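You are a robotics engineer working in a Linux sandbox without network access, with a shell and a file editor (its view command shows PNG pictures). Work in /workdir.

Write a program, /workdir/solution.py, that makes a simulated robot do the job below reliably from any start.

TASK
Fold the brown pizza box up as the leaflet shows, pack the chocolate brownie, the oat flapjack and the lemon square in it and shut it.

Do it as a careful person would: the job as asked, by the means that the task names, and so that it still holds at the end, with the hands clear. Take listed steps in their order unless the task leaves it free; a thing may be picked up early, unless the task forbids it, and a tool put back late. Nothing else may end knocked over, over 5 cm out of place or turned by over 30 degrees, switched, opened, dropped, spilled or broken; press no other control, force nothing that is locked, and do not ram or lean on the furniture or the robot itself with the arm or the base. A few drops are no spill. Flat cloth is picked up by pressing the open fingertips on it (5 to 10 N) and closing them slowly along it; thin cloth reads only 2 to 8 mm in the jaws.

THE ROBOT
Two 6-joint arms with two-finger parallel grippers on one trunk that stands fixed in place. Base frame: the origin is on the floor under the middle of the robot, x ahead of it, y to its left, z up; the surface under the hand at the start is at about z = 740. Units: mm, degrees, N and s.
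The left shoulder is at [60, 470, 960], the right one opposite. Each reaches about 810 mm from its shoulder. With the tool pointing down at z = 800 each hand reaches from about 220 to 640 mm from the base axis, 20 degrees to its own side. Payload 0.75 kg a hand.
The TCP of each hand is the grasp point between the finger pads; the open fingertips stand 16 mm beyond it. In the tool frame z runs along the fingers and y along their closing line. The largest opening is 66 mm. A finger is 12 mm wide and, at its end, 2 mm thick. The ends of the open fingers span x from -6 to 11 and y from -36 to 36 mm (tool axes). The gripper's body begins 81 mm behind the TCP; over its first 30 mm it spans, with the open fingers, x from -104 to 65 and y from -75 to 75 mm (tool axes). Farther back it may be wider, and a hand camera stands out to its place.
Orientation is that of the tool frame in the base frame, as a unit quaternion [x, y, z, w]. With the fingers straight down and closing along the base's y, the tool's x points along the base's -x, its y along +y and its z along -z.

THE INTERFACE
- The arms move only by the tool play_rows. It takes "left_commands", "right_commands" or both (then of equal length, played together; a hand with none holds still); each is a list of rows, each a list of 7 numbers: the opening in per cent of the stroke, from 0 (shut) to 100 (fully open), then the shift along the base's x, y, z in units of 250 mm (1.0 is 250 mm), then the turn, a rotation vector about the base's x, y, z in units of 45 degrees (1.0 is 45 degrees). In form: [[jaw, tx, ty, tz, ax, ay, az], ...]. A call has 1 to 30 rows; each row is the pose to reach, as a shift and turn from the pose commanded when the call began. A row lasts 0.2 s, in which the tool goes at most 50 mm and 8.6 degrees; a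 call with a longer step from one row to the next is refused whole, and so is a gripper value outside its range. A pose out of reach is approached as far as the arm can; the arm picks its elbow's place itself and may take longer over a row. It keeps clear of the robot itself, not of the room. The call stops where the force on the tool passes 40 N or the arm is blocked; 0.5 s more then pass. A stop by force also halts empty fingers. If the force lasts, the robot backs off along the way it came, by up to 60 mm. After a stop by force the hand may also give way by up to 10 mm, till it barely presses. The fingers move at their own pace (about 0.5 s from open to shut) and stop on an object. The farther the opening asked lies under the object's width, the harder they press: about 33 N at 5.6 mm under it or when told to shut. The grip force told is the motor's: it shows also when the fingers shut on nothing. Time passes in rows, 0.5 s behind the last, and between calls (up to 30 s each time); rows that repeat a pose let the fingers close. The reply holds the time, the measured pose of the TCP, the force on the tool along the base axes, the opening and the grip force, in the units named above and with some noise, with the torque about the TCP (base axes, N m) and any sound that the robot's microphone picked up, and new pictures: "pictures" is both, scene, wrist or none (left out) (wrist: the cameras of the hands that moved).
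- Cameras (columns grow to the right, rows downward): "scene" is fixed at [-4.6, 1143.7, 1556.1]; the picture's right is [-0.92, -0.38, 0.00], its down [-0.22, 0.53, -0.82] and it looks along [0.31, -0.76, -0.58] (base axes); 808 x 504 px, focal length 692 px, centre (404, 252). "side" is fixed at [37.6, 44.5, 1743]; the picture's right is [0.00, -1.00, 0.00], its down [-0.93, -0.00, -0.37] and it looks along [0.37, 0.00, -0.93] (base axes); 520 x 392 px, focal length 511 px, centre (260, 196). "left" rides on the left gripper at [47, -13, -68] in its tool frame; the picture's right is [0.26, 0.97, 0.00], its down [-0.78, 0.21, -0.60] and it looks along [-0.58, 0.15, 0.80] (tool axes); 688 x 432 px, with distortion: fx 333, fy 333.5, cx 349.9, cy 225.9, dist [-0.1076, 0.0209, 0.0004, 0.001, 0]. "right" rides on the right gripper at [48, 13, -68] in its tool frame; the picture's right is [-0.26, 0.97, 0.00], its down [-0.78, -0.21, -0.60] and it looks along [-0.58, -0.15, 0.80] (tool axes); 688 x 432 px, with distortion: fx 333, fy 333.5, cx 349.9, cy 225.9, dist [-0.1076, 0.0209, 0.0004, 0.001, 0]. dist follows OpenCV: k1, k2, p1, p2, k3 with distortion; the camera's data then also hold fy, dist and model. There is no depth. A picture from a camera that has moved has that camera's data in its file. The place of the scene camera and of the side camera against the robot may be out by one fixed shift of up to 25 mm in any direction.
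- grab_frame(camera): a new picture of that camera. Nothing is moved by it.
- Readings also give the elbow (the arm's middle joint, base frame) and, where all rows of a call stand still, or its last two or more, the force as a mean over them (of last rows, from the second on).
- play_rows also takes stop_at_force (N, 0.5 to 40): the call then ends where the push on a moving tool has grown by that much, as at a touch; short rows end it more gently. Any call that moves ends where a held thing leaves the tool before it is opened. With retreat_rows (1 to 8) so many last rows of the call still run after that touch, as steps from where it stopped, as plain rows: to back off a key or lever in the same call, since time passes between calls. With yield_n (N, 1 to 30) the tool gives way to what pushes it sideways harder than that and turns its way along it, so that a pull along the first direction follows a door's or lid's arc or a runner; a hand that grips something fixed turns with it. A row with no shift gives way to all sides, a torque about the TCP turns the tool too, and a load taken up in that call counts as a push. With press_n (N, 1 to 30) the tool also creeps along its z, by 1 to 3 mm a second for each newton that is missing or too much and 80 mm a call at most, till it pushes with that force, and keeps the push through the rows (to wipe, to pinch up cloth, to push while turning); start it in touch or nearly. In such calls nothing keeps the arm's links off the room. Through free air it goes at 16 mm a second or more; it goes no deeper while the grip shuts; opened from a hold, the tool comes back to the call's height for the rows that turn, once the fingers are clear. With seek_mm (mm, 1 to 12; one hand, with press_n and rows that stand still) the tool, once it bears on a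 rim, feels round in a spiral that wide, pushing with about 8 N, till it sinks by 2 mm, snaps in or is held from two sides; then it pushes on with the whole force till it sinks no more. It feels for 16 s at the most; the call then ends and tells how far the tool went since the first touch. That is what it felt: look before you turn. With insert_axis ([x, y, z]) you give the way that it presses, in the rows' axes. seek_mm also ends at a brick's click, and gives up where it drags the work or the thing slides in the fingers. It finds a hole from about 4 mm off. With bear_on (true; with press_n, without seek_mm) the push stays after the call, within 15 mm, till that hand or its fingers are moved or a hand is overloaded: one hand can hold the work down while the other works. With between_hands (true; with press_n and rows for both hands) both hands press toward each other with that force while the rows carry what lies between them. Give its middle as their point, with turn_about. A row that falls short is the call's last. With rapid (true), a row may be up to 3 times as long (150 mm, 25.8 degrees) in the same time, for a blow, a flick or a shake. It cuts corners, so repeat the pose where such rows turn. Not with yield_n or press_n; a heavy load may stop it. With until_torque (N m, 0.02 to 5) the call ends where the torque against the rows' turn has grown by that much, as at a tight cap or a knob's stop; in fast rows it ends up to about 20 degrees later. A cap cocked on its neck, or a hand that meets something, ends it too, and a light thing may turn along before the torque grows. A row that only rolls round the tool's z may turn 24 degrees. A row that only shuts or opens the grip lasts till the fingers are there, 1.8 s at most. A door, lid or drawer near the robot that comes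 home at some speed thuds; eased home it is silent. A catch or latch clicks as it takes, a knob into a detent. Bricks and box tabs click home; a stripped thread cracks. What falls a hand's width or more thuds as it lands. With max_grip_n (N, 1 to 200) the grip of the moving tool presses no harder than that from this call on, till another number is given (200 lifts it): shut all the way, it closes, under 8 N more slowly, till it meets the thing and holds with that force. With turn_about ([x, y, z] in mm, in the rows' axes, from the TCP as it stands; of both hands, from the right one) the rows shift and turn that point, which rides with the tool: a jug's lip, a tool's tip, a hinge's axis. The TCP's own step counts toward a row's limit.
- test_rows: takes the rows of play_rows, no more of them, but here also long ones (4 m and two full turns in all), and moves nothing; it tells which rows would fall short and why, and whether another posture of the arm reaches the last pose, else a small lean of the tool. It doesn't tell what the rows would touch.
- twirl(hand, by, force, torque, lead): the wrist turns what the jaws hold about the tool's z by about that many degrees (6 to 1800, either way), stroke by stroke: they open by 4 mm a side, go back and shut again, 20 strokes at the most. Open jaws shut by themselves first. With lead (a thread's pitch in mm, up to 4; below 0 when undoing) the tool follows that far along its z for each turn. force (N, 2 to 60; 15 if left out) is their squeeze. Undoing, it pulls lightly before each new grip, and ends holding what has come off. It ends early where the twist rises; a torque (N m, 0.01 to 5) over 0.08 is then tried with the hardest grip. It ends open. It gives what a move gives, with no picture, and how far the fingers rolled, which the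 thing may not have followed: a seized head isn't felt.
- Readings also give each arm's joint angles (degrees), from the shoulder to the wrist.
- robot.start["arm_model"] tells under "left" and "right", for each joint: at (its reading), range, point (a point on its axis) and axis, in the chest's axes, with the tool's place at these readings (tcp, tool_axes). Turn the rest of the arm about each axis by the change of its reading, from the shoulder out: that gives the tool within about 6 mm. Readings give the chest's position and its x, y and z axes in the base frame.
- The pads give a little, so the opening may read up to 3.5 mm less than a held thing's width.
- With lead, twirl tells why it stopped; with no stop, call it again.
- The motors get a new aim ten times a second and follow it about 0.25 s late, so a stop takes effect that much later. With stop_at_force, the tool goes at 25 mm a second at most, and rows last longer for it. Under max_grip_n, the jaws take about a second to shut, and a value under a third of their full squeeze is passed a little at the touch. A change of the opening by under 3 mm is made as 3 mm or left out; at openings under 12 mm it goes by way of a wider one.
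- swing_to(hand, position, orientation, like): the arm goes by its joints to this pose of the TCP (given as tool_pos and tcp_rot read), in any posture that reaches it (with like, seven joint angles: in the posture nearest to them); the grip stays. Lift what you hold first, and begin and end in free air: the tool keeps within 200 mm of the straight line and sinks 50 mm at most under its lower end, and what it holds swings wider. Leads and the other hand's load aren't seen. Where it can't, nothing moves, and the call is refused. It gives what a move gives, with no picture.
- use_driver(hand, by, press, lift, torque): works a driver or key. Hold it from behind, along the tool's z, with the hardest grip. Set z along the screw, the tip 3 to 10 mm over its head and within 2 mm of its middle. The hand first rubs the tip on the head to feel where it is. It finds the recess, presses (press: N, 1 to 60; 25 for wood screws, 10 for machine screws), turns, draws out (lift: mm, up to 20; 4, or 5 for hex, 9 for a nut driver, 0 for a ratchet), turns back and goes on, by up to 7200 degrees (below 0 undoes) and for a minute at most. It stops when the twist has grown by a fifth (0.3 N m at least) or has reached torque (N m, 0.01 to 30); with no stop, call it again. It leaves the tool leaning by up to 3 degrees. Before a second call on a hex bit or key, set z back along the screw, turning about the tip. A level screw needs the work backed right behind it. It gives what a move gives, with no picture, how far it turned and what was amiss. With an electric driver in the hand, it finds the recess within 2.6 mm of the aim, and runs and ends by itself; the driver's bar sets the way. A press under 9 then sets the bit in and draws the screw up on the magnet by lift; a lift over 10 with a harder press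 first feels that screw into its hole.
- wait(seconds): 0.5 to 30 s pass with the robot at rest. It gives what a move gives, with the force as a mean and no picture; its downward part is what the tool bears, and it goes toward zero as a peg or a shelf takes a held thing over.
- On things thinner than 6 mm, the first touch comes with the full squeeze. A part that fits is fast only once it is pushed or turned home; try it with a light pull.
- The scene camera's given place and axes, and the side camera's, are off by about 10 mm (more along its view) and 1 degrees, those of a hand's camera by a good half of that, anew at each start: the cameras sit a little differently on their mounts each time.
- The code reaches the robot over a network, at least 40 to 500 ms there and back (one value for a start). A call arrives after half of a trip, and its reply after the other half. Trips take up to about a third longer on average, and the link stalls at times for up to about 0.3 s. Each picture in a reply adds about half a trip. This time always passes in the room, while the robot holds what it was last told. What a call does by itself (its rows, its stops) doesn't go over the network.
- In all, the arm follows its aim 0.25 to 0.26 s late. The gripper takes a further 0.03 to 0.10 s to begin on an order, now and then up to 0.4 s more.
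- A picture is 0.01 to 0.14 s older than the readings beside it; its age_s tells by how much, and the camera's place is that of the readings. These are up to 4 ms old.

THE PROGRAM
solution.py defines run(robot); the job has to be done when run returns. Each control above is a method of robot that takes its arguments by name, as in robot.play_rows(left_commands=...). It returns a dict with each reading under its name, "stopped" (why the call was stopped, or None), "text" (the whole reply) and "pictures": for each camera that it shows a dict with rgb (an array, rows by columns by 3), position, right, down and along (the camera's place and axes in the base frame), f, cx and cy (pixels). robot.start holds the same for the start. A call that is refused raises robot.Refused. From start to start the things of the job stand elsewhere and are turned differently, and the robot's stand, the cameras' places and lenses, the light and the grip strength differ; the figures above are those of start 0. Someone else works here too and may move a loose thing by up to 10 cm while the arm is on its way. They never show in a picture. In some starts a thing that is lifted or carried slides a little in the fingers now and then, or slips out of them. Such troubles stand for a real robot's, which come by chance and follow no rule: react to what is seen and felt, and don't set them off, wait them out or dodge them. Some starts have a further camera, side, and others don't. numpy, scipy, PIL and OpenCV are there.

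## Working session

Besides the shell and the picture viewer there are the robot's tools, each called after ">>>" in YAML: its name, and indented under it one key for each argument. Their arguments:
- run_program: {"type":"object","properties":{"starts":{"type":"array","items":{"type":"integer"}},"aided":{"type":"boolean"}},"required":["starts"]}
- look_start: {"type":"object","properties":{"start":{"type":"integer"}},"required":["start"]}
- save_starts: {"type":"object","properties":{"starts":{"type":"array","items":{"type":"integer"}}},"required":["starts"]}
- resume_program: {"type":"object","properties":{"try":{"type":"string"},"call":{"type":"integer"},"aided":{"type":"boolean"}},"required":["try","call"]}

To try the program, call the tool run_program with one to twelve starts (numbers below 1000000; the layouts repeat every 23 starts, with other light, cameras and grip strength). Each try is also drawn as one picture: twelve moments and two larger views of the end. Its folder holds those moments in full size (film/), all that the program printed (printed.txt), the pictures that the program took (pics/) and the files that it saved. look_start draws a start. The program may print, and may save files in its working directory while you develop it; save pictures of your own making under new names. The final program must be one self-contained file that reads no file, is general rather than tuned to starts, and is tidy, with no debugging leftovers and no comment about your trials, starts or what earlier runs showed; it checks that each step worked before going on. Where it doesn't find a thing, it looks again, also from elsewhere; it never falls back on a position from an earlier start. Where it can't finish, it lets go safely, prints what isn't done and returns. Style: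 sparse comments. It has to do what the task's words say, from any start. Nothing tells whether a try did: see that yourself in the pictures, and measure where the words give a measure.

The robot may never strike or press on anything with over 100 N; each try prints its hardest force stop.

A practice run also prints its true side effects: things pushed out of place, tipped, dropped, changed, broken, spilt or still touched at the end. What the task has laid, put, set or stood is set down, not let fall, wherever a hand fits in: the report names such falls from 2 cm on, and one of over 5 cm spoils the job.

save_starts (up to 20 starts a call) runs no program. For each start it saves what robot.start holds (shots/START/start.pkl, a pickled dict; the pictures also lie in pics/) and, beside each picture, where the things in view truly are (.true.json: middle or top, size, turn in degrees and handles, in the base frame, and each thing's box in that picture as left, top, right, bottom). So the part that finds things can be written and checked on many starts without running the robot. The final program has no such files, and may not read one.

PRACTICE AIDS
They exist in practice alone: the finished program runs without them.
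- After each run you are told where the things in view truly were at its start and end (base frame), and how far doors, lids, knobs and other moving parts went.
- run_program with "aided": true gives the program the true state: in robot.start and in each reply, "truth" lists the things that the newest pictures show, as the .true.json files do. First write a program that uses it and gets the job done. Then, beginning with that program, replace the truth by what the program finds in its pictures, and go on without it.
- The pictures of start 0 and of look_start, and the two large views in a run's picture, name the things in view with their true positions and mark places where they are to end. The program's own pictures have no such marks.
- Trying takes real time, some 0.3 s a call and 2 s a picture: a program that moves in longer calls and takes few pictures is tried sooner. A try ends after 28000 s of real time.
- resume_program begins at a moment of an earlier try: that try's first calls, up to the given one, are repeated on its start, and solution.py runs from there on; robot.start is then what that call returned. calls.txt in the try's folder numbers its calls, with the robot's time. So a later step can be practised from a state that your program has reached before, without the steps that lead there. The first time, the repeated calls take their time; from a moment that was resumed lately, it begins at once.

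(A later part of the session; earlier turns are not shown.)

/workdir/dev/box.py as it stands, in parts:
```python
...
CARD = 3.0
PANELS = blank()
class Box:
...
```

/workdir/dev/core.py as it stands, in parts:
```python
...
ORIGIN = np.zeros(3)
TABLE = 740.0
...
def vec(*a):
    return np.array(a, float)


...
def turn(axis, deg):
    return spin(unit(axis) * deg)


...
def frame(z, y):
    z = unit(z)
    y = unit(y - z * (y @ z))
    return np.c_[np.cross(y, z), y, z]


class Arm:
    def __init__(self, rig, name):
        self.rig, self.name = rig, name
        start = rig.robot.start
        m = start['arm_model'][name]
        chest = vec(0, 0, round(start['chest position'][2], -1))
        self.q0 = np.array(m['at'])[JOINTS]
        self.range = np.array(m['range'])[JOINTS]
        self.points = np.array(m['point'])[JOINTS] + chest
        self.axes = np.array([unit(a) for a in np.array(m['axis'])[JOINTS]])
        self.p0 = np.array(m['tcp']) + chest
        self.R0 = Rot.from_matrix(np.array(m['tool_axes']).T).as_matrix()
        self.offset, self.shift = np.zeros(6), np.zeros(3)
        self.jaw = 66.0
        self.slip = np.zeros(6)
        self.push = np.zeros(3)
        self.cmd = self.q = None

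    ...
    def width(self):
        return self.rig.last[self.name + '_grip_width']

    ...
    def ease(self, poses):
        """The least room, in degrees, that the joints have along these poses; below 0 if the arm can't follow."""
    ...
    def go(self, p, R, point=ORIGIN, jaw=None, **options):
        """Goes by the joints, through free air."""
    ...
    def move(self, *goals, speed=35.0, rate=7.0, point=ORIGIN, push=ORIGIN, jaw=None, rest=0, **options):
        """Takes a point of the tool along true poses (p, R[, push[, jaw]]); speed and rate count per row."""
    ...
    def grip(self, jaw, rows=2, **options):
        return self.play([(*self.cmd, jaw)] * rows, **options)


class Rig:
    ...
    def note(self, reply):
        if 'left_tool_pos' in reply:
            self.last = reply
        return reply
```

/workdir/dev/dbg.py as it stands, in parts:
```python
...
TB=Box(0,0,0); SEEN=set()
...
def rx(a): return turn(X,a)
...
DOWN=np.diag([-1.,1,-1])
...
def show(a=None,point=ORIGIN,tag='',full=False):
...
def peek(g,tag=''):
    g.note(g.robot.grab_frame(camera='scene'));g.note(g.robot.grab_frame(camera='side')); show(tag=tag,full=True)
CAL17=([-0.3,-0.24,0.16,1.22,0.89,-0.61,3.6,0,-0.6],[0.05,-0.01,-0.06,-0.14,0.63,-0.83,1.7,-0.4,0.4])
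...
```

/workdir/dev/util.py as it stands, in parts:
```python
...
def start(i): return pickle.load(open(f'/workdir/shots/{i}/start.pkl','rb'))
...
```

>>> run_program:
  starts: [17]
  aided: true

```text
start 17: the program ran to its end; ended at 100 s after 44 calls; force stops 0; side effects: bake box left side is still touched; picture: runs/016_start17/film.png
truly, at the start (base frame, mm): brown pizza box middle [465.0, 60.0, 741.0], turned -6.0 degrees; chocolate brownie middle [407.0, -283.0, 758.0], turned -52.0 degrees; brown pizza box inside top [465.0, 62.0, 743.0], turned -6.0 degrees; oat flapjack middle [476.0, -241.0, 757.0], turned -62.0 degrees; lemon square middle [544.0, -199.0, 757.0], turned -55.0 degrees; brown pizza box left side middle [357.0, 70.0, 741.0], turned to 0.0 degrees (shut 90.0, open 0.0); white serving board middle [476.0, -241.0, 744.0], turned -58.0 degrees; brown pizza box inner wall middle [449.0, -107.0, 741.0], turned to 0.0 degrees (shut 90.0, open 0.0); brown pizza box left back ear middle [368.0, 183.0, 741.0], turned to 0.0 degrees (shut 90.0, open 0.0); brown pizza box wall top middle [451.0, -80.0, 741.0], turned to -0.0 degrees (shut 90.0, open 0.0); brown pizza box left front ear middle [346.0, -44.0, 741.0], turned to -0.0 degrees (shut 90.0, open 0.0); brown pizza box front wall middle [454.0, -53.0, 741.0], turned to -0.0 degrees (shut 90.0, open 0.0); brown pizza box back wall middle [476.0, 173.0, 741.0], turned to -0.0 degrees (shut 90.0, open 0.0); brown pizza box left lid wing middle [389.0, 293.0, 741.0], turned to 0.0 degrees (shut 90.0, open 0.0); brown pizza box right front ear middle [561.0, -65.0, 741.0], turned to -0.0 degrees (shut 90.0, open 0.0); brown pizza box lid middle [486.0, 280.0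, 741.0], turned to 0.0 degrees (shut 90.0, open 0.0)
truly, at the end (base frame, mm): brown pizza box middle [389.0, 228.0, 745.0], turned -4.0 degrees; chocolate brownie middle [407.0, -283.0, 758.0], turned -52.0 degrees; brown pizza box inside top [389.0, 230.0, 746.0], turned -4.0 degrees; oat flapjack middle [476.0, -241.0, 757.0], turned -62.0 degrees; lemon square middle [544.0, -199.0, 757.0], turned -55.0 degrees; brown pizza box left side middle [316.0, 233.0, 769.0], turned to 116.0 degrees (shut 90.0, open 0.0); brown pizza box left back ear middle [322.0, 345.0, 769.0], turned to -3.7 degrees (shut 90.0, open 0.0); brown pizza box back wall middle [397.0, 341.0, 745.0], turned to -0.0 degrees (shut 90.0, open 0.0); brown pizza box left front ear middle [307.0, 118.0, 770.0], turned to -3.5 degrees (shut 90.0, open 0.0); brown pizza box front wall middle [381.0, 115.0, 745.0], turned to 0.0 degrees (shut 90.0, open 0.0); brown pizza box left lid wing middle [306.0, 458.0, 748.0], turned to 0.0 degrees (shut 90.0, open 0.0); brown pizza box right side middle [497.0, 220.0, 742.0], turned to 0.7 degrees (shut 90.0, open 0.0); brown pizza box lid middle [404.0, 449.0, 745.0], turned to 0.0 degrees (shut 90.0, open 0.0); brown pizza box right back ear middle [504.0, 333.0, 742.0], turned to 0.3 degrees (shut 90.0, open 0.0); brown pizza box wall top middle [379.0, 87.0, 745.0], turned to 0.0 degrees (shut 90.0, open 0.0); brown pizza box inner wall middle [378.0, 61.0, 745.0], turned to 0.0 degrees (shut 90.0, open 0.0)
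truly, parts that move: brown pizza box left side turns from 90 (shut) to 0 (open) degrees: 0 at the start, 0 to 143.9 on the way, 116 at the end; brown pizza box inner wall turns from 90 (shut) to 0 (open) degrees: 0 at the start, 0 to 0 on the way, 0 at the end; brown pizza box left back ear turns from 90 (shut) to 0 (open) degrees: 0 at the start, -16.2 to 0 on the way, -3.7 at the end; brown pizza box wall top turns from 90 (shut) to 0 (open) degrees: -0 at the start, -0 to -0 on the way, 0 at the end; brown pizza box left front ear turns from 90 (shut) to 0 (open) degrees: -0 at the start, -15.8 to -0 on the way, -3.5 at the end; brown pizza box front wall turns from 90 (shut) to 0 (open) degrees: -0 at the start, -0 to 0.1 on the way, 0 at the end; brown pizza box back wall turns from 90 (shut) to 0 (open) degrees: -0 at the start, -0.3 to 0.1 on the way, -0 at the end; brown pizza box left lid wing turns from 90 (shut) to 0 (open) degrees: 0 at the start, 0 to 0 on the way, 0 at the end
 l[-27 114  80] F[-1  1 -6] w66/0 box 388,225,-5
left side 23.22512364555545 40 0 -1
58.7 28 l[-72  42   3] F[-2  1  8] w32/0 box 379,227,-5
open l[-76  44  10] F[ 3 -2 -6] w66/0 box 382,226,-5
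57.1 40 l[-77  39   3] F[-11   4  24] w48/6 box 380,227,-5 LS=48
open l[-79  40  12] F[ 5 -4 -5] w66/0 box 382,226,-5 LS=20
57.8 40 l[-73  39   3] F[-9  4 21] w44/7 box 381,226,-5 LS=73
open l[-77  39  12] F[ 5 -4 -6] w66/0 box 384,226,-5 LS=35
slid l[-85  40   3] F[ 1  2 18] w3/16 box 379,226,-5 LS=81
clamp T[-0.22, -0.36, -0.07] l[-84  40   5] F[-6  3  2] w2/33 box 378,226,-5 z2 t1 LS=88
deep T[-0.35, -2.08, 0.24] l[-83  40   6] F[-10   4  13] w4/33 box 382,225,-5 LS=114
deep T[-0.07, -0.31, 0.07] l[-83  41   4] F[ 9 -3 -1] w3/33
rest l[-99  41  32] F[-1  1 -6] w50/0 box 379,226,-5 LS=62
shallow l[-98  42  36] F[-3  5 11] w5/33 box 392,226,-4 LS=70
(90, 0, 10, 2) l[-90  41  38] F[ 0  1 13] w3/33 box 392,227,-4 LS=81
(105, 15, 14, 2) l[-77  41  38] F[ 1  1 18] w2/33 LS=101
(125, 35, 16, 1) l[-63  42  32] F[ 3  1 23] w2/34 box 389,227,-4 LS=124
(140, 35, 18, 0) l[-66  42  19] F[-5  2 15] w4/9 box 389,228,-4 LS=134
(155, 35, 19, 0) l[-65  42  14] F[-9  3 27] w6/11 LS=140 LFE=-6 LBE=-6
(170, 30, 20, 0) l[-61  42  11] F[-3  3 28] w14/10 box 389,227,-4 LS=144 LFE=-14 LBE=-14
(155, 35, 15, 0) l[-64  43  11] F[-8  3 15] w11/5 LS=143 LFE=-16 LBE=-16
TROUBLE the left hand was stopped: stopped in row 3 (left hand): the held thing left the tool; the commanded pose is now the measured one
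```

```bash
cd /workdir; cat $(ls -d runs/* | tail -1)/printed.txt | head -28
```

```text
 l[-27 114  80] F[-1  1 -6] w66/0 box 388,225,-5
left side 23.22512364555545 40 0 -1
58.7 28 l[-72  42   3] F[-2  1  8] w32/0 box 379,227,-5
open l[-76  44  10] F[ 3 -2 -6] w66/0 box 382,226,-5
57.1 40 l[-77  39   3] F[-11   4  24] w48/6 box 380,227,-5 LS=48
open l[-79  40  12] F[ 5 -4 -5] w66/0 box 382,226,-5 LS=20
57.8 40 l[-73  39   3] F[-9  4 21] w44/7 box 381,226,-5 LS=73
open l[-77  39  12] F[ 5 -4 -6] w66/0 box 384,226,-5 LS=35
slid l[-85  40   3] F[ 1  2 18] w3/16 box 379,226,-5 LS=81
clamp T[-0.22, -0.36, -0.07] l[-84  40   5] F[-6  3  2] w2/33 box 378,226,-5 z2 t1 LS=88
deep T[-0.35, -2.08, 0.24] l[-83  40   6] F[-10   4  13] w4/33 box 382,225,-5 LS=114
deep T[-0.07, -0.31, 0.07] l[-83  41   4] F[ 9 -3 -1] w3/33
rest l[-99  41  32] F[-1  1 -6] w50/0 box 379,226,-5 LS=62
shallow l[-98  42  36] F[-3  5 11] w5/33 box 392,226,-4 LS=70
(90, 0, 10, 2) l[-90  41  38] F[ 0  1 13] w3/33 box 392,227,-4 LS=81
(105, 15, 14, 2) l[-77  41  38] F[ 1  1 18] w2/33 LS=101
(125, 35, 16, 1) l[-63  42  32] F[ 3  1 23] w2/34 box 389,227,-4 LS=124
(140, 35, 18, 0) l[-66  42  19] F[-5  2 15] w4/9 box 389,228,-4 LS=134
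(155, 35, 19, 0) l[-65  42  14] F[-9  3 27] w6/11 LS=140 LFE=-6 LBE=-6
(170, 30, 20, 0) l[-61  42  11] F[-3  3 28] w14/10 box 389,227,-4 LS=144 LFE=-14 LBE=-14
(155, 35, 15, 0) l[-64  43  11] F[-8  3 15] w11/5 LS=143 LFE=-16 LBE=-16
TROUBLE the left hand was stopped: stopped in row 3 (left hand): the held thing left the tool; the commanded pose is now the measured one
```

```bash
cd /workdir/dev
cat > act.py <<'E'


TIP = vec(3.5, 0, 16)


def tip(jaw, side, back=0.0):
    return vec(3.5, side * (jaw / 2 + back), 16)


class Crease:
    """Poses of a hand that works on a panel whose parent lies flat; side tells which finger is the inner one."""

    def __init__(self, arm, box, name, places, tilt):
        self.arm, self.box, self.name = arm, box, name
        _, self.hinge, self.out, _ = PANELS[name]
        ranked = []
        for self.along in places:
            for self.lean in (0, -8, 8, -15, 15):
                for self.side in (1, -1):
                    poses = [(self.spot(8) - self.tilt(a) @ tip(30, self.side), self.tilt(a)) for a in np.linspace(-3, tilt, 10)]
                    room = arm.ease(poses)
                    ranked.append((min(room, 20) - abs(self.lean) / 2 - 50 * (room < 0), room, self.along, self.lean, self.side))
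        _, self.room, self.along, self.lean, self.side = max(ranked)

    @property
    def inward(self):
        return -self.box.R @ self.out

    def spot(self, d):
        return self.box(*(self.hinge + self.along * abs(np.cross(self.out, Z)) - self.out * (d + 2) + CARD / 2 * Z))

    def tilt(self, a):
        return turn(np.cross(Z, self.inward), a) @ turn(self.inward, self.lean) @ frame(-Z, self.side * self.inward)

    def heel(self, jaw):
        return tip(jaw, self.side, 2) + 5.6 * np.sign(round(self.tilt(0)[2, 0], 2)) * -X

    def land(self, d, press):
        arm, h, p = self.arm, self.heel(66), self.spot(d)
        a = -2.4
        arm.move((p + 10 * Z, self.tilt(a)), point=h, speed=15, jaw=66)
        arm.move((p, None), (p, None, -press * Z), point=h, speed=5)
        for _ in range(2):
            gap = arm.at(h)[2] - arm.at(h * (1, -1, 1))[2] - 2.7
            if abs(gap) < 0.25:
                break
            a += gap / 1.2
            arm.move((p, self.tilt(a)), point=h, push=-press * Z)
        DEBUG(arm, h, f'land {arm.at(h)[2] - 740:.1f} {arm.at(h * (1, -1, 1))[2] - 740:.1f}', False)

    def release(self, a, press):
        arm, w = self.arm, self.arm.width()
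        p = arm.at(self.heel(w))
        p[2] = TABLE + CARD
        goals = []
        for t in (0.2, 0.4, 0.6, 0.8, 1):
            R, j = self.tilt(a * (1 - t)), w + (66 - w) * t
            goals.append((p - R @ self.heel(j), R, -press * min(0.5, 1 - t) * Z, j))
        arm.move(*goals, jaw=w)
        arm.move((p + 10 * Z, None), point=self.heel(66))

    def stroke(self, d, tilt, grip, press=18):
        """One fingertip holds the parent down, the other takes the panel's edge up. Tells the jaws' first and last width."""
        arm = self.arm
        self.land(d, press)
        arm.grip(0, rows=1, max_grip_n=grip)
        w = arm.width()
        if w > 30:
            p = arm.at(self.heel(w))
            p[2] = TABLE + CARD
            arm.move((p, self.tilt(tilt)), point=self.heel(w - tilt / 8), rate=3.5, push=-press * Z)
            DEBUG(arm, self.heel(arm.width()), f'stroke {w}')
            last = arm.width()
            self.release(tilt, press)
            return w, last
        return w, w


def raise_wall(arm, box, name, places, length, tilt):
    c = Crease(arm, box, name, places, tilt)
    print(name, c.room, c.along, c.lean, c.side)
    arm.go(c.spot(12) + 80 * Z, c.tilt(0), point=c.heel(66), jaw=66)
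    for k in range(8):
        DEBUG(arm, TIP, 'rest')
        a = box.angle[name]
        w, _ = c.stroke(min(18, 59 - length * np.cos(np.radians(a))), 28 if a < 4 else 40, 11 if a < 30 else 16)
        if w < 30:
            break
    p = arm.at(c.heel(arm.width()))
    p[2] = TABLE + CARD
    arm.move((p, c.tilt(0)), point=c.heel(3), push=-8 * Z, max_grip_n=200, rest=1)
    arm.move((p, c.tilt(tilt)), point=c.heel(3), rate=4, push=-8 * Z)
    DEBUG(arm, TIP, 'deep')
    return c, p


def let_wall_go(c, p):
    c.arm.move((p, c.tilt(0)), point=c.heel(3), rate=5, push=-4 * Z)
    c.arm.move((p - 12 * c.inward + 6 * Z, None, ORIGIN, 44), (p - 12 * c.inward + 80 * Z, None), point=TIP, speed=12)


def slide(arm, box, x, y, yaw):
    R = max((box.R @ frame(-Z, s * X) for s in (1, -1)), key=lambda R: arm.ease([(box(-90, 0, 40), R)]))
    arm.go(box(-94, 0, 90), R, point=TIP, jaw=40)
    arm.move((box(-90, 0, 20), None), point=TIP, speed=15)
    arm.grip(0, rows=1, max_grip_n=20)
    goal = Box(x, y, yaw)
    arm.move((goal(-85, 0, 20), turn(Z, yaw - box.yaw) @ R), point=TIP, speed=15, rate=3)
    arm.move((goal(-92, 0, 20), None, ORIGIN, 36), (goal(-92, 0, 100), None), point=TIP, speed=15)


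def hold(arm, p, R, press=18):
    arm.go(p + 90 * Z, R, point=TIP, jaw=0)
    arm.move((p + 10 * Z, None), point=TIP, speed=20)
    arm.move((p, None), (p, None, -press * Z), point=TIP, speed=5)


def unhold(arm):
    p = arm.at(TIP)
    arm.move((p, None), (p + 15 * Z, None), point=TIP, speed=5)
    arm.move((p + 110 * Z, None), point=TIP)


def fold_ear(arm, box, sx, sy):
    def at(deg, z=18):
        t = np.radians(deg)
        return box(sx * (94 - 42 * np.sin(t)), sy * (85.7 + 42 * np.cos(t)), z)

    lean = box.R @ turn(X, -15 * (sy < 0))
    R = max((lean @ frame(-Z, y) for y in (X, -X)), key=lambda R: arm.ease([(at(a) - R @ TIP, R) for a in (-30, 60, 140)]))
    arm.go(at(-35, 100), R, point=TIP, jaw=0)
    arm.move((at(-35), None), point=TIP, speed=20)
    arm.move(*[(at(a), None) for a in range(-20, 131, 15)], point=TIP, speed=12)
    DEBUG(arm, TIP, 'ear')
    arm.move(*[(at(a), None) for a in range(115, 39, -15)], (at(40, 100), None), point=TIP, speed=15)
    DEBUG(arm, TIP, 'ear')
E
cat >> dbg.py <<'E'
def DEBUG(a,point,tag,pic=True):
    if pic: a.rig.note(a.rig.robot.grab_frame(camera=a.name))
    show(a,point,tag)
_setup=setup
def setup(robot,cal=None):
    if 'arm_model' not in robot.start: robot.start['arm_model']=MODEL
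    return _setup(robot,cal)
E
python3 - <<'E'
import pickle
m=pickle.load(open('/workdir/shots/17/start.pkl','rb'))['arm_model']
open('/workdir/dev/dbg.py','a').write('MODEL='+repr(m)+'\n')
E
cat > e12.py <<'E'
@guard
def run(robot):
    g=setup(robot,CAL17); L,R=g.left,g.right
    p=TB(0,60,3); R0=TB.R@DOWN; F=-14*Z
    L.go(p+60*Z,R0,point=TIP,jaw=66); L.move((p+10*Z,None),point=TIP,speed=15); L.move((p,None),(p,None,F),point=TIP,speed=4)
    p=p+vec(-100,220,0); L.move((p,None),point=TIP,speed=10,push=F)
    L.move((p,None),(p+80*Z,None),point=TIP,pictures='wrist');show(L,TIP)
    for n in('left side','right side'):
        let_wall_go(*raise_wall(L,TB,n,(0,40,-40),48,48)); peek(g)
    c=Crease(L,TB,'top',(0,),35); L.go(c.spot(6)+80*Z,c.tilt(0),point=c.heel(66),jaw=66)
    for k in range(4):
        c.stroke(6,35,11); DEBUG(L,TIP,'rest')
        if TB.angle['top']+TB.angle['inner']>15: break
    L.move((c.spot(6)+90*Z,None),point=TIP)
    slide(L,TB,390,125,-15); peek(g)
    hold(R,TB(0,-120,3),TB.R@rx(30)@frame(-Z,X)); DEBUG(R,TIP,'hold')
    for sy in(1,-1):
        for sx in(-1,1): fold_ear(L,TB,sx,sy)
    unhold(R); peek(g)
E
cat core.py box.py act.py dbg.py e12.py > ../solution.py
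```

```text
(no output)
```

>>> run_program:
  starts: [17]
  aided: true

```text
start 17: the program ran to its end; ended at 160 s after 83 calls; force stops 1, the hardest at 40 N; side effects: bake box is still touched; bake box right side is still touched; picture: runs/017_start17/film.png
truly, at the start (base frame, mm): brown pizza box middle [465.0, 60.0, 741.0], turned -6.0 degrees; chocolate brownie middle [407.0, -283.0, 758.0], turned -52.0 degrees; brown pizza box inside top [465.0, 62.0, 743.0], turned -6.0 degrees; oat flapjack middle [476.0, -241.0, 757.0], turned -62.0 degrees; lemon square middle [544.0, -199.0, 757.0], turned -55.0 degrees; brown pizza box left side middle [357.0, 70.0, 741.0], turned to 0.0 degrees (shut 90.0, open 0.0); white serving board middle [476.0, -241.0, 744.0], turned -58.0 degrees; brown pizza box inner wall middle [449.0, -107.0, 741.0], turned to 0.0 degrees (shut 90.0, open 0.0); brown pizza box left back ear middle [368.0, 183.0, 741.0], turned to 0.0 degrees (shut 90.0, open 0.0); brown pizza box wall top middle [451.0, -80.0, 741.0], turned to -0.0 degrees (shut 90.0, open 0.0); brown pizza box left front ear middle [346.0, -44.0, 741.0], turned to -0.0 degrees (shut 90.0, open 0.0); brown pizza box front wall middle [454.0, -53.0, 741.0], turned to -0.0 degrees (shut 90.0, open 0.0); brown pizza box back wall middle [476.0, 173.0, 741.0], turned to -0.0 degrees (shut 90.0, open 0.0); brown pizza box left lid wing middle [389.0, 293.0, 741.0], turned to 0.0 degrees (shut 90.0, open 0.0); brown pizza box right front ear middle [561.0, -65.0, 741.0], turned to -0.0 degrees (shut 90.0, open 0.0); brown pizza box lid middle [486.0, 280.0, 741.0], turned to 0.0 degrees (shut 90.0, open 0.0)
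truly, at the end (base frame, mm): brown pizza box middle [370.0, 230.0, 741.0], turned -5.0 degrees; chocolate brownie middle [407.0, -283.0, 758.0], turned -52.0 degrees; brown pizza box inside top [370.0, 232.0, 743.0], turned -5.0 degrees; oat flapjack middle [476.0, -241.0, 757.0], turned -62.0 degrees; lemon square middle [544.0, -199.0, 757.0], turned -55.0 degrees; brown pizza box right side middle [437.0, 224.0, 759.0], turned to 133.2 degrees (shut 90.0, open 0.0); brown pizza box right front ear middle [427.0, 109.0, 759.0], turned to -0.0 degrees (shut 90.0, open 0.0); brown pizza box right back ear middle [447.0, 336.0, 759.0], turned to -0.0 degrees (shut 90.0, open 0.0); brown pizza box front wall middle [360.0, 117.0, 742.0], turned to 0.0 degrees (shut 90.0, open 0.0); brown pizza box back wall middle [380.0, 343.0, 741.0], turned to -0.0 degrees (shut 90.0, open 0.0); brown pizza box wall top middle [357.0, 90.0, 742.0], turned to -0.0 degrees (shut 90.0, open 0.0); brown pizza box left side middle [277.0, 238.0, 764.0], turned to 68.6 degrees (shut 90.0, open 0.0); brown pizza box inner wall middle [355.0, 63.0, 742.0], turned to -0.0 degrees (shut 90.0, open 0.0); brown pizza box left front ear middle [267.0, 124.0, 764.0], turned to -0.2 degrees (shut 90.0, open 0.0); brown pizza box left back ear middle [287.0, 350.0, 764.0], turned to 0.0 degrees (shut 90.0, open 0.0); brown pizza box right lid wing middle [487.0, 445.0, 742.0], turned to 0.1 degrees (shut 90.0, open 0.0)
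truly, parts that move: brown pizza box left side turns from 90 (shut) to 0 (open) degrees: 0 at the start, 0 to 132.7 on the way, 68.6 at the end; brown pizza box inner wall turns from 90 (shut) to 0 (open) degrees: 0 at the start, -0.1 to 0 on the way, -0 at the end; brown pizza box left back ear turns from 90 (shut) to 0 (open) degrees: 0 at the start, 0 to 0 on the way, 0 at the end; brown pizza box wall top turns from 90 (shut) to 0 (open) degrees: -0 at the start, -0 to -0 on the way, -0 at the end; brown pizza box left front ear turns from 90 (shut) to 0 (open) degrees: -0 at the start, -0.2 to -0 on the way, -0.2 at the end; brown pizza box front wall turns from 90 (shut) to 0 (open) degrees: -0 at the start, -0 to 0.3 on the way, 0 at the end; brown pizza box back wall turns from 90 (shut) to 0 (open) degrees: -0 at the start, -0 to 0.1 on the way, -0 at the end; brown pizza box left lid wing turns from 90 (shut) to 0 (open) degrees: 0 at the start, 0 to 0.1 on the way, 0.1 at the end
 l[-27 114  80] F[-1  1 -6] w66/0 box 388,225,-5
left side 20.912342130151004 40 0 -1
rest l[-104   40   82] F[ 6 -5 -2] w66/0
land 3.0 0.2 l[-70  41   3] F[-5  3 23] w66/0
stroke 59.1 l[-70  41   3] F[-8  4 24] w56/9 box 387,225,-5 LS=15
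rest l[-105   41   11] F[ 5 -3 -6] w64/0 LS=12
land 2.9 0.1 l[-70  40   3] F[-6  5 26] w64/0
stroke 56.4 l[-76  40   3] F[-9  4 21] w47/6 LS=61
rest l[-112   40   12] F[ 5 -4 -6] w64/0 box 388,225,-5 LS=28
land 3.0 0.2 l[-64  40   3] F[-3  2 17] w64/0
stroke 56.8 l[-73  40   3] F[-8  2 18] w39/5 box 389,225,-5 LS=85
rest l[-115   41   12] F[ 5 -5 -6] w65/0 box 395,224,-5 LS=41
land 2.9 -0.0 l[-63  40   3] F[-4  2 18] w66/1
deep l[-81  40   5] F[-5  2 12] w2/33 box 387,224,-5 LS=133
 box 387,224,-5 LS=70
right side 22.752259717983335 0 0 -1
rest l[104   3  81] F[-9  4  1] w66/0
land 3.2 0.5 l[71  3  3] F[ 9 -4 13] w65/0 box 387,223,-5
stroke 58.4 l[79  3  3] F[ 0 -1  3] w16/0 box 389,224,-5 RS=12
rest l[115   4  10] F[-1  0 -5] w66/0 box 386,224,-5
land 3.0 0.1 l[69  0  3] F[-7  2 26] w65/0
stroke 59.7 l[84 -1  4] F[ 6 -2 10] w44/9 box 377,226,-5 RS=49
rest l[119   0  10] F[ 2 -1 -5] w66/0 RS=22
land 3.1 0.3 l[66  1  3] F[ 7 -3 13] w66/0
stroke 58.1 l[83 -1  3] F[ 8 -3  9] w40/9 box 366,229,-5 LS=69 RS=64
rest l[119   0  11] F[-1  0 -5] w66/0 box 365,229,-5 RS=31
land 3.1 0.6 l[63  0  3] F[ 8 -3 14] w66/0
TROUBLE the left hand was stopped: stopped in row 12 (left hand): the force on the tool passed its limit at 40 N (the readings are from after the stop); the commanded pose is now the measured one
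```

```bash
cd /workdir; cat $(ls -d runs/* | tail -1)/printed.txt | head -36
```

```text
 l[-27 114  80] F[-1  1 -6] w66/0 box 388,225,-5
left side 20.912342130151004 40 0 -1
rest l[-104   40   82] F[ 6 -5 -2] w66/0
land 3.0 0.2 l[-70  41   3] F[-5  3 23] w66/0
stroke 59.1 l[-70  41   3] F[-8  4 24] w56/9 box 387,225,-5 LS=15
rest l[-105   41   11] F[ 5 -3 -6] w64/0 LS=12
land 2.9 0.1 l[-70  40   3] F[-6  5 26] w64/0
stroke 56.4 l[-76  40   3] F[-9  4 21] w47/6 LS=61
rest l[-112   40   12] F[ 5 -4 -6] w64/0 box 388,225,-5 LS=28
land 3.0 0.2 l[-64  40   3] F[-3  2 17] w64/0
stroke 56.8 l[-73  40   3] F[-8  2 18] w39/5 box 389,225,-5 LS=85
rest l[-115   41   12] F[ 5 -5 -6] w65/0 box 395,224,-5 LS=41
land 2.9 -0.0 l[-63  40   3] F[-4  2 18] w66/1
deep l[-81  40   5] F[-5  2 12] w2/33 box 387,224,-5 LS=133
 box 387,224,-5 LS=70
right side 22.752259717983335 0 0 -1
rest l[104   3  81] F[-9  4  1] w66/0
land 3.2 0.5 l[71  3  3] F[ 9 -4 13] w65/0 box 387,223,-5
stroke 58.4 l[79  3  3] F[ 0 -1  3] w16/0 box 389,224,-5 RS=12
rest l[115   4  10] F[-1  0 -5] w66/0 box 386,224,-5
land 3.0 0.1 l[69  0  3] F[-7  2 26] w65/0
stroke 59.7 l[84 -1  4] F[ 6 -2 10] w44/9 box 377,226,-5 RS=49
rest l[119   0  10] F[ 2 -1 -5] w66/0 RS=22
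land 3.1 0.3 l[66  1  3] F[ 7 -3 13] w66/0
stroke 58.1 l[83 -1  3] F[ 8 -3  9] w40/9 box 366,229,-5 LS=69 RS=64
rest l[119   0  11] F[-1  0 -5] w66/0 box 365,229,-5 RS=31
land 3.1 0.6 l[63  0  3] F[ 8 -3 14] w66/0
TROUBLE the left hand was stopped: stopped in row 12 (left hand): the force on the tool passed its limit at 40 N (the readings are from after the stop); the commanded pose is now the measured one
```

```bash
cd /workdir; ls; ls dev runs; cat dev/core.py
```

```text
dev
pics
runs
shots
solution.py
start0
tmp
dev:
act.py
an1.py
an2.py
an3.py
an4.py
an5.py
an6.py
base0.py
box.py
core.py
dbg.py
e1.py
e10.py
e11.py
e12.py
e2.py
e3.py
e4.py
e5.py
e6.py
e7.py
e8.py
e9.py
k1.py
kin.py
mont.py
off.py
pnp0.py
templ.py
top.py
util.py

runs:
003_start0
004_start15
005_start17
006_start13
006_start15
006_start17
007_start13
007_start2
008_start17
009_start17
010_start17
011_start17
012_start17
013_start17
014_start17
015_start17
016_start17
017_start17
import numpy as np
import cv2
from scipy.spatial.transform import Rotation as Rot

X, Y, Z = np.eye(3)
ORIGIN = np.zeros(3)
TABLE = 740.0
JOINTS = [0, 1, 3, 4, 5, 6]
STIFF = np.array([1.2, 4.6, 6.0, 1.2, 2.0, 0.5])


class Trouble(Exception):
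    pass


def vec(*a):
    return np.array(a, float)


def unit(v):
    return np.asarray(v, float) / np.linalg.norm(v)


def spin(w):
    return cv2.Rodrigues(np.radians(np.asarray(w, float)))[0]


def turn(axis, deg):
    return spin(unit(axis) * deg)


def rotvec(R):
    return Rot.from_matrix(R).as_rotvec(degrees=True)


def frame(z, y):
    z = unit(z)
    y = unit(y - z * (y @ z))
    return np.c_[np.cross(y, z), y, z]


class Arm:
    def __init__(self, rig, name):
        self.rig, self.name = rig, name
        start = rig.robot.start
        m = start['arm_model'][name]
        chest = vec(0, 0, round(start['chest position'][2], -1))
        self.q0 = np.array(m['at'])[JOINTS]
        self.range = np.array(m['range'])[JOINTS]
        self.points = np.array(m['point'])[JOINTS] + chest
        self.axes = np.array([unit(a) for a in np.array(m['axis'])[JOINTS]])
        self.p0 = np.array(m['tcp']) + chest
        self.R0 = Rot.from_matrix(np.array(m['tool_axes']).T).as_matrix()
        self.offset, self.shift = np.zeros(6), np.zeros(3)
        self.jaw = 66.0
        self.slip = np.zeros(6)
        self.push = np.zeros(3)
        self.cmd = self.q = None

    def chain(self, q):
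        R, t = np.eye(3), np.zeros(3)
        P, A = np.zeros((6, 3)), np.zeros((6, 3))
        for i in range(6):
            P[i], A[i] = R @ self.points[i] + t, R @ self.axes[i]
            Q = spin(A[i] * (q[i] - self.q0[i]))
            R, t = Q @ R, Q @ (t - P[i]) + P[i]
        return R @ self.p0 + t, R @ self.R0, P, A

    def solve(self, p, R, q):
        q = np.array(q, float)
        for _ in range(30):
            p1, R1, P, A = self.chain(q)
            e = np.r_[p - p1, 3.5 * rotvec(R @ R1.T)]
            if np.abs(e).max() < 0.02:
                break
            J = np.r_[np.cross(A, p1 - P).T * np.pi / 180, 3.5 * A.T]
            d = J.T @ np.linalg.solve(J @ J.T + 0.002 * np.eye(6), e)
            q = np.clip(q + d * min(1, 25 / np.abs(d).max()), *self.range.T)
        return q, np.linalg.norm(e)

    def read(self, reply=None):
        r = reply or self.rig.last
        R = Rot.from_quat(r[self.name + '_tcp_rot']).as_matrix()
        q = np.array(r[self.name + '_joint angles'])[JOINTS]
        return self.solve(np.array(r[self.name + '_tool_pos']), R, q)[0]

    def pose(self):
        p, R, _, _ = self.chain(self.read() + self.offset)
        return p + self.shift, R

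    def at(self, point):
        p, R = self.pose()
        return p + R @ point

    def width(self):
        return self.rig.last[self.name + '_grip_width']

    def lead(self, q, slip, push):
        """How far the motors' aims must lie beyond the joints, against weight, friction and a push."""
        p, R, P, A = self.chain(q)
        mass = p - 110 * R[:, 2]
        sag = np.zeros(6)
        sag[1] = (np.cross(A[1], mass - P[1])[2] + np.cross(A[1], P[2] - P[1])[2]) / 800
        sag[2] = np.cross(A[2], mass - P[2])[2] / 600
        friction = vec(0.14, 0.05 + 0.75 * abs(sag[1]), 0.37, 0.2, 0.2, 0.17)
        return sag + friction * slip + np.cross(A, p + 16 * R[:, 2] - P) @ push / 1000 / STIFF

    def sync(self):
        """Makes the commanded pose a known one."""
        p, R, _, _ = self.chain(self.read())
        p = p + 8 * Z
        self.rig.note(self.rig.robot.swing_to(hand=self.name, position=list(p), orientation=list(Rot.from_matrix(R).as_quat())))
        self.cmd, self.q = (p, R), self.read() + self.offset
        self.slip, self.push = np.zeros(6), np.zeros(3)

    def aim(self, point=ORIGIN):
        p, R, _, _ = self.chain(self.q)
        return p + self.shift + R @ point, R

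    def posture(self, p, R):
        """The joints for a pose, with the elbow up and the wrist not flipped; None if there are none."""
        p = p - self.shift
        d = p - 200 * R[:, 2] - self.points[1]
        if np.linalg.norm(d) > 603:
            return None
        q = vec(-np.degrees(np.arctan2(d[1], d[0])), 20, 70, 0, 70, 0)
        S = self.chain(q)[1].T @ R
        q[5] = (np.degrees(np.arctan2(S[0, 1] - S[1, 0], S[0, 0] + S[1, 1])) + 180) % 360 - 180
        q, miss = self.solve(p, R, q)
        return q if miss < 0.5 and q[4] > 0 else None

    def ease(self, poses):
        """The least room, in degrees, that the joints have along these poses; below 0 if the arm can't follow."""
        q = self.posture(*poses[0])
        if q is None:
            return -1
        room = 90
        for p, R in poses:
            q1, miss = self.solve(p - self.shift, R, q)
            if miss > 0.5 or np.abs(q1 - q).max() > 70:
                return -1
            q = q1
            room = min(room, *(q - self.range[:, 0] - 3), *(self.range[:, 1] - q - 3), 2 * q[4] - 16)
        return room

    def go(self, p, R, point=ORIGIN, jaw=None, **options):
        """Goes by the joints, through free air."""
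        q = self.posture(p - R @ point, R)
        if q is None:
            raise Trouble(f'the {self.name} hand cannot reach {p.round()}')
        n = int(np.abs((q - self.q) / (4, 4, 5, 7, 6, 7.5)).max()) + 2
        steps = [(self.q + (q - self.q) * t, ORIGIN, self.jaw if jaw is None else jaw) for t in np.arange(1, n + 1) / n]
        return self.follow(steps, **options)

    def move(self, *goals, speed=35.0, rate=7.0, point=ORIGIN, push=ORIGIN, jaw=None, rest=0, **options):
        """Takes a point of the tool along true poses (p, R[, push[, jaw]]); speed and rate count per row."""
        (p, R), f, q = self.aim(point), self.push, self.q
        jaw = self.jaw if jaw is None else jaw
        steps = []
        for goal in goals:
            p1, R1 = goal[0], R if goal[1] is None else goal[1]
            f1 = goal[2] if len(goal) > 2 else push
            j0, jaw = jaw, goal[3] if len(goal) > 3 else jaw
            w = rotvec(R1 @ R.T)
            n = int(np.ceil(max(1e-3, np.linalg.norm(p1 - p) / speed, np.linalg.norm(w) / rate, np.linalg.norm(f1 - f) / 3)))
            for t in np.arange(1, n + 1) / n:
                Rt = spin(w * t) @ R
                q, miss = self.solve(p + (p1 - p) * t - Rt @ point - self.shift, Rt, q)
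                if miss > 2:
                    raise Trouble(f'the {self.name} hand cannot reach {p1.round()}')
                steps.append((q, f + (f1 - f) * t, j0 + (jaw - j0) * t))
            p, R, f = p1, R1, f1
        return self.follow(steps + steps[-1:] * rest, **options)

    def follow(self, steps, **options):
        poses = []
        for q, self.push, jaw in steps:
            self.slip = np.clip(self.slip + (q - self.q) / 0.15, -1, 1)
            self.q = q
            poses.append((*self.chain(q - self.offset + self.lead(q, self.slip, self.push))[:2], jaw))
        return self.play(poses, **options)

    def play(self, poses, pictures='none', **options):
        p, R = self.cmd
        rows = []
        for p1, R1, jaw in poses:
            w = rotvec(R1 @ R.T)
            n = int(np.ceil(max(1e-3, np.linalg.norm(p1 - p) / 49, np.linalg.norm(w) / 8.4)))
            rows += [(p + (p1 - p) * k / n, spin(w * k / n) @ R, jaw) for k in range(1, n + 1)]
            p, R = p1, R1
        for i in range(0, len(rows), 30):
            p, R = self.cmd
            part = rows[i:i + 30]
            commands = [[float(np.clip(j / 0.66, 0, 100)), *((a - p) / 250), *(rotvec(B @ R.T) / 45)] for a, B, j in part]
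            reply = self.rig.note(self.rig.robot.play_rows(
                **{self.name + '_commands': commands}, pictures=pictures if i + 30 >= len(rows) else 'none', **options))
            self.cmd, self.jaw = part[-1][:2], part[-1][2]
            short = [v for k, v in reply.items() if 'out of reach' in k]
            if reply['stopped'] or short:
                self.cmd, self.q, self.push = self.chain(self.read())[:2], self.read() + self.offset, ORIGIN
                raise Trouble(f'the {self.name} hand was stopped: {reply["stopped"] or short[0]}')
        return reply

    def grip(self, jaw, rows=2, **options):
        return self.play([(*self.cmd, jaw)] * rows, **options)


class Rig:
    def __init__(self, robot):
        self.robot, self.last = robot, robot.start
        self.left, self.right = Arm(self, 'left'), Arm(self, 'right')

    def note(self, reply):
        if 'left_tool_pos' in reply:
            self.last = reply
        return reply
```

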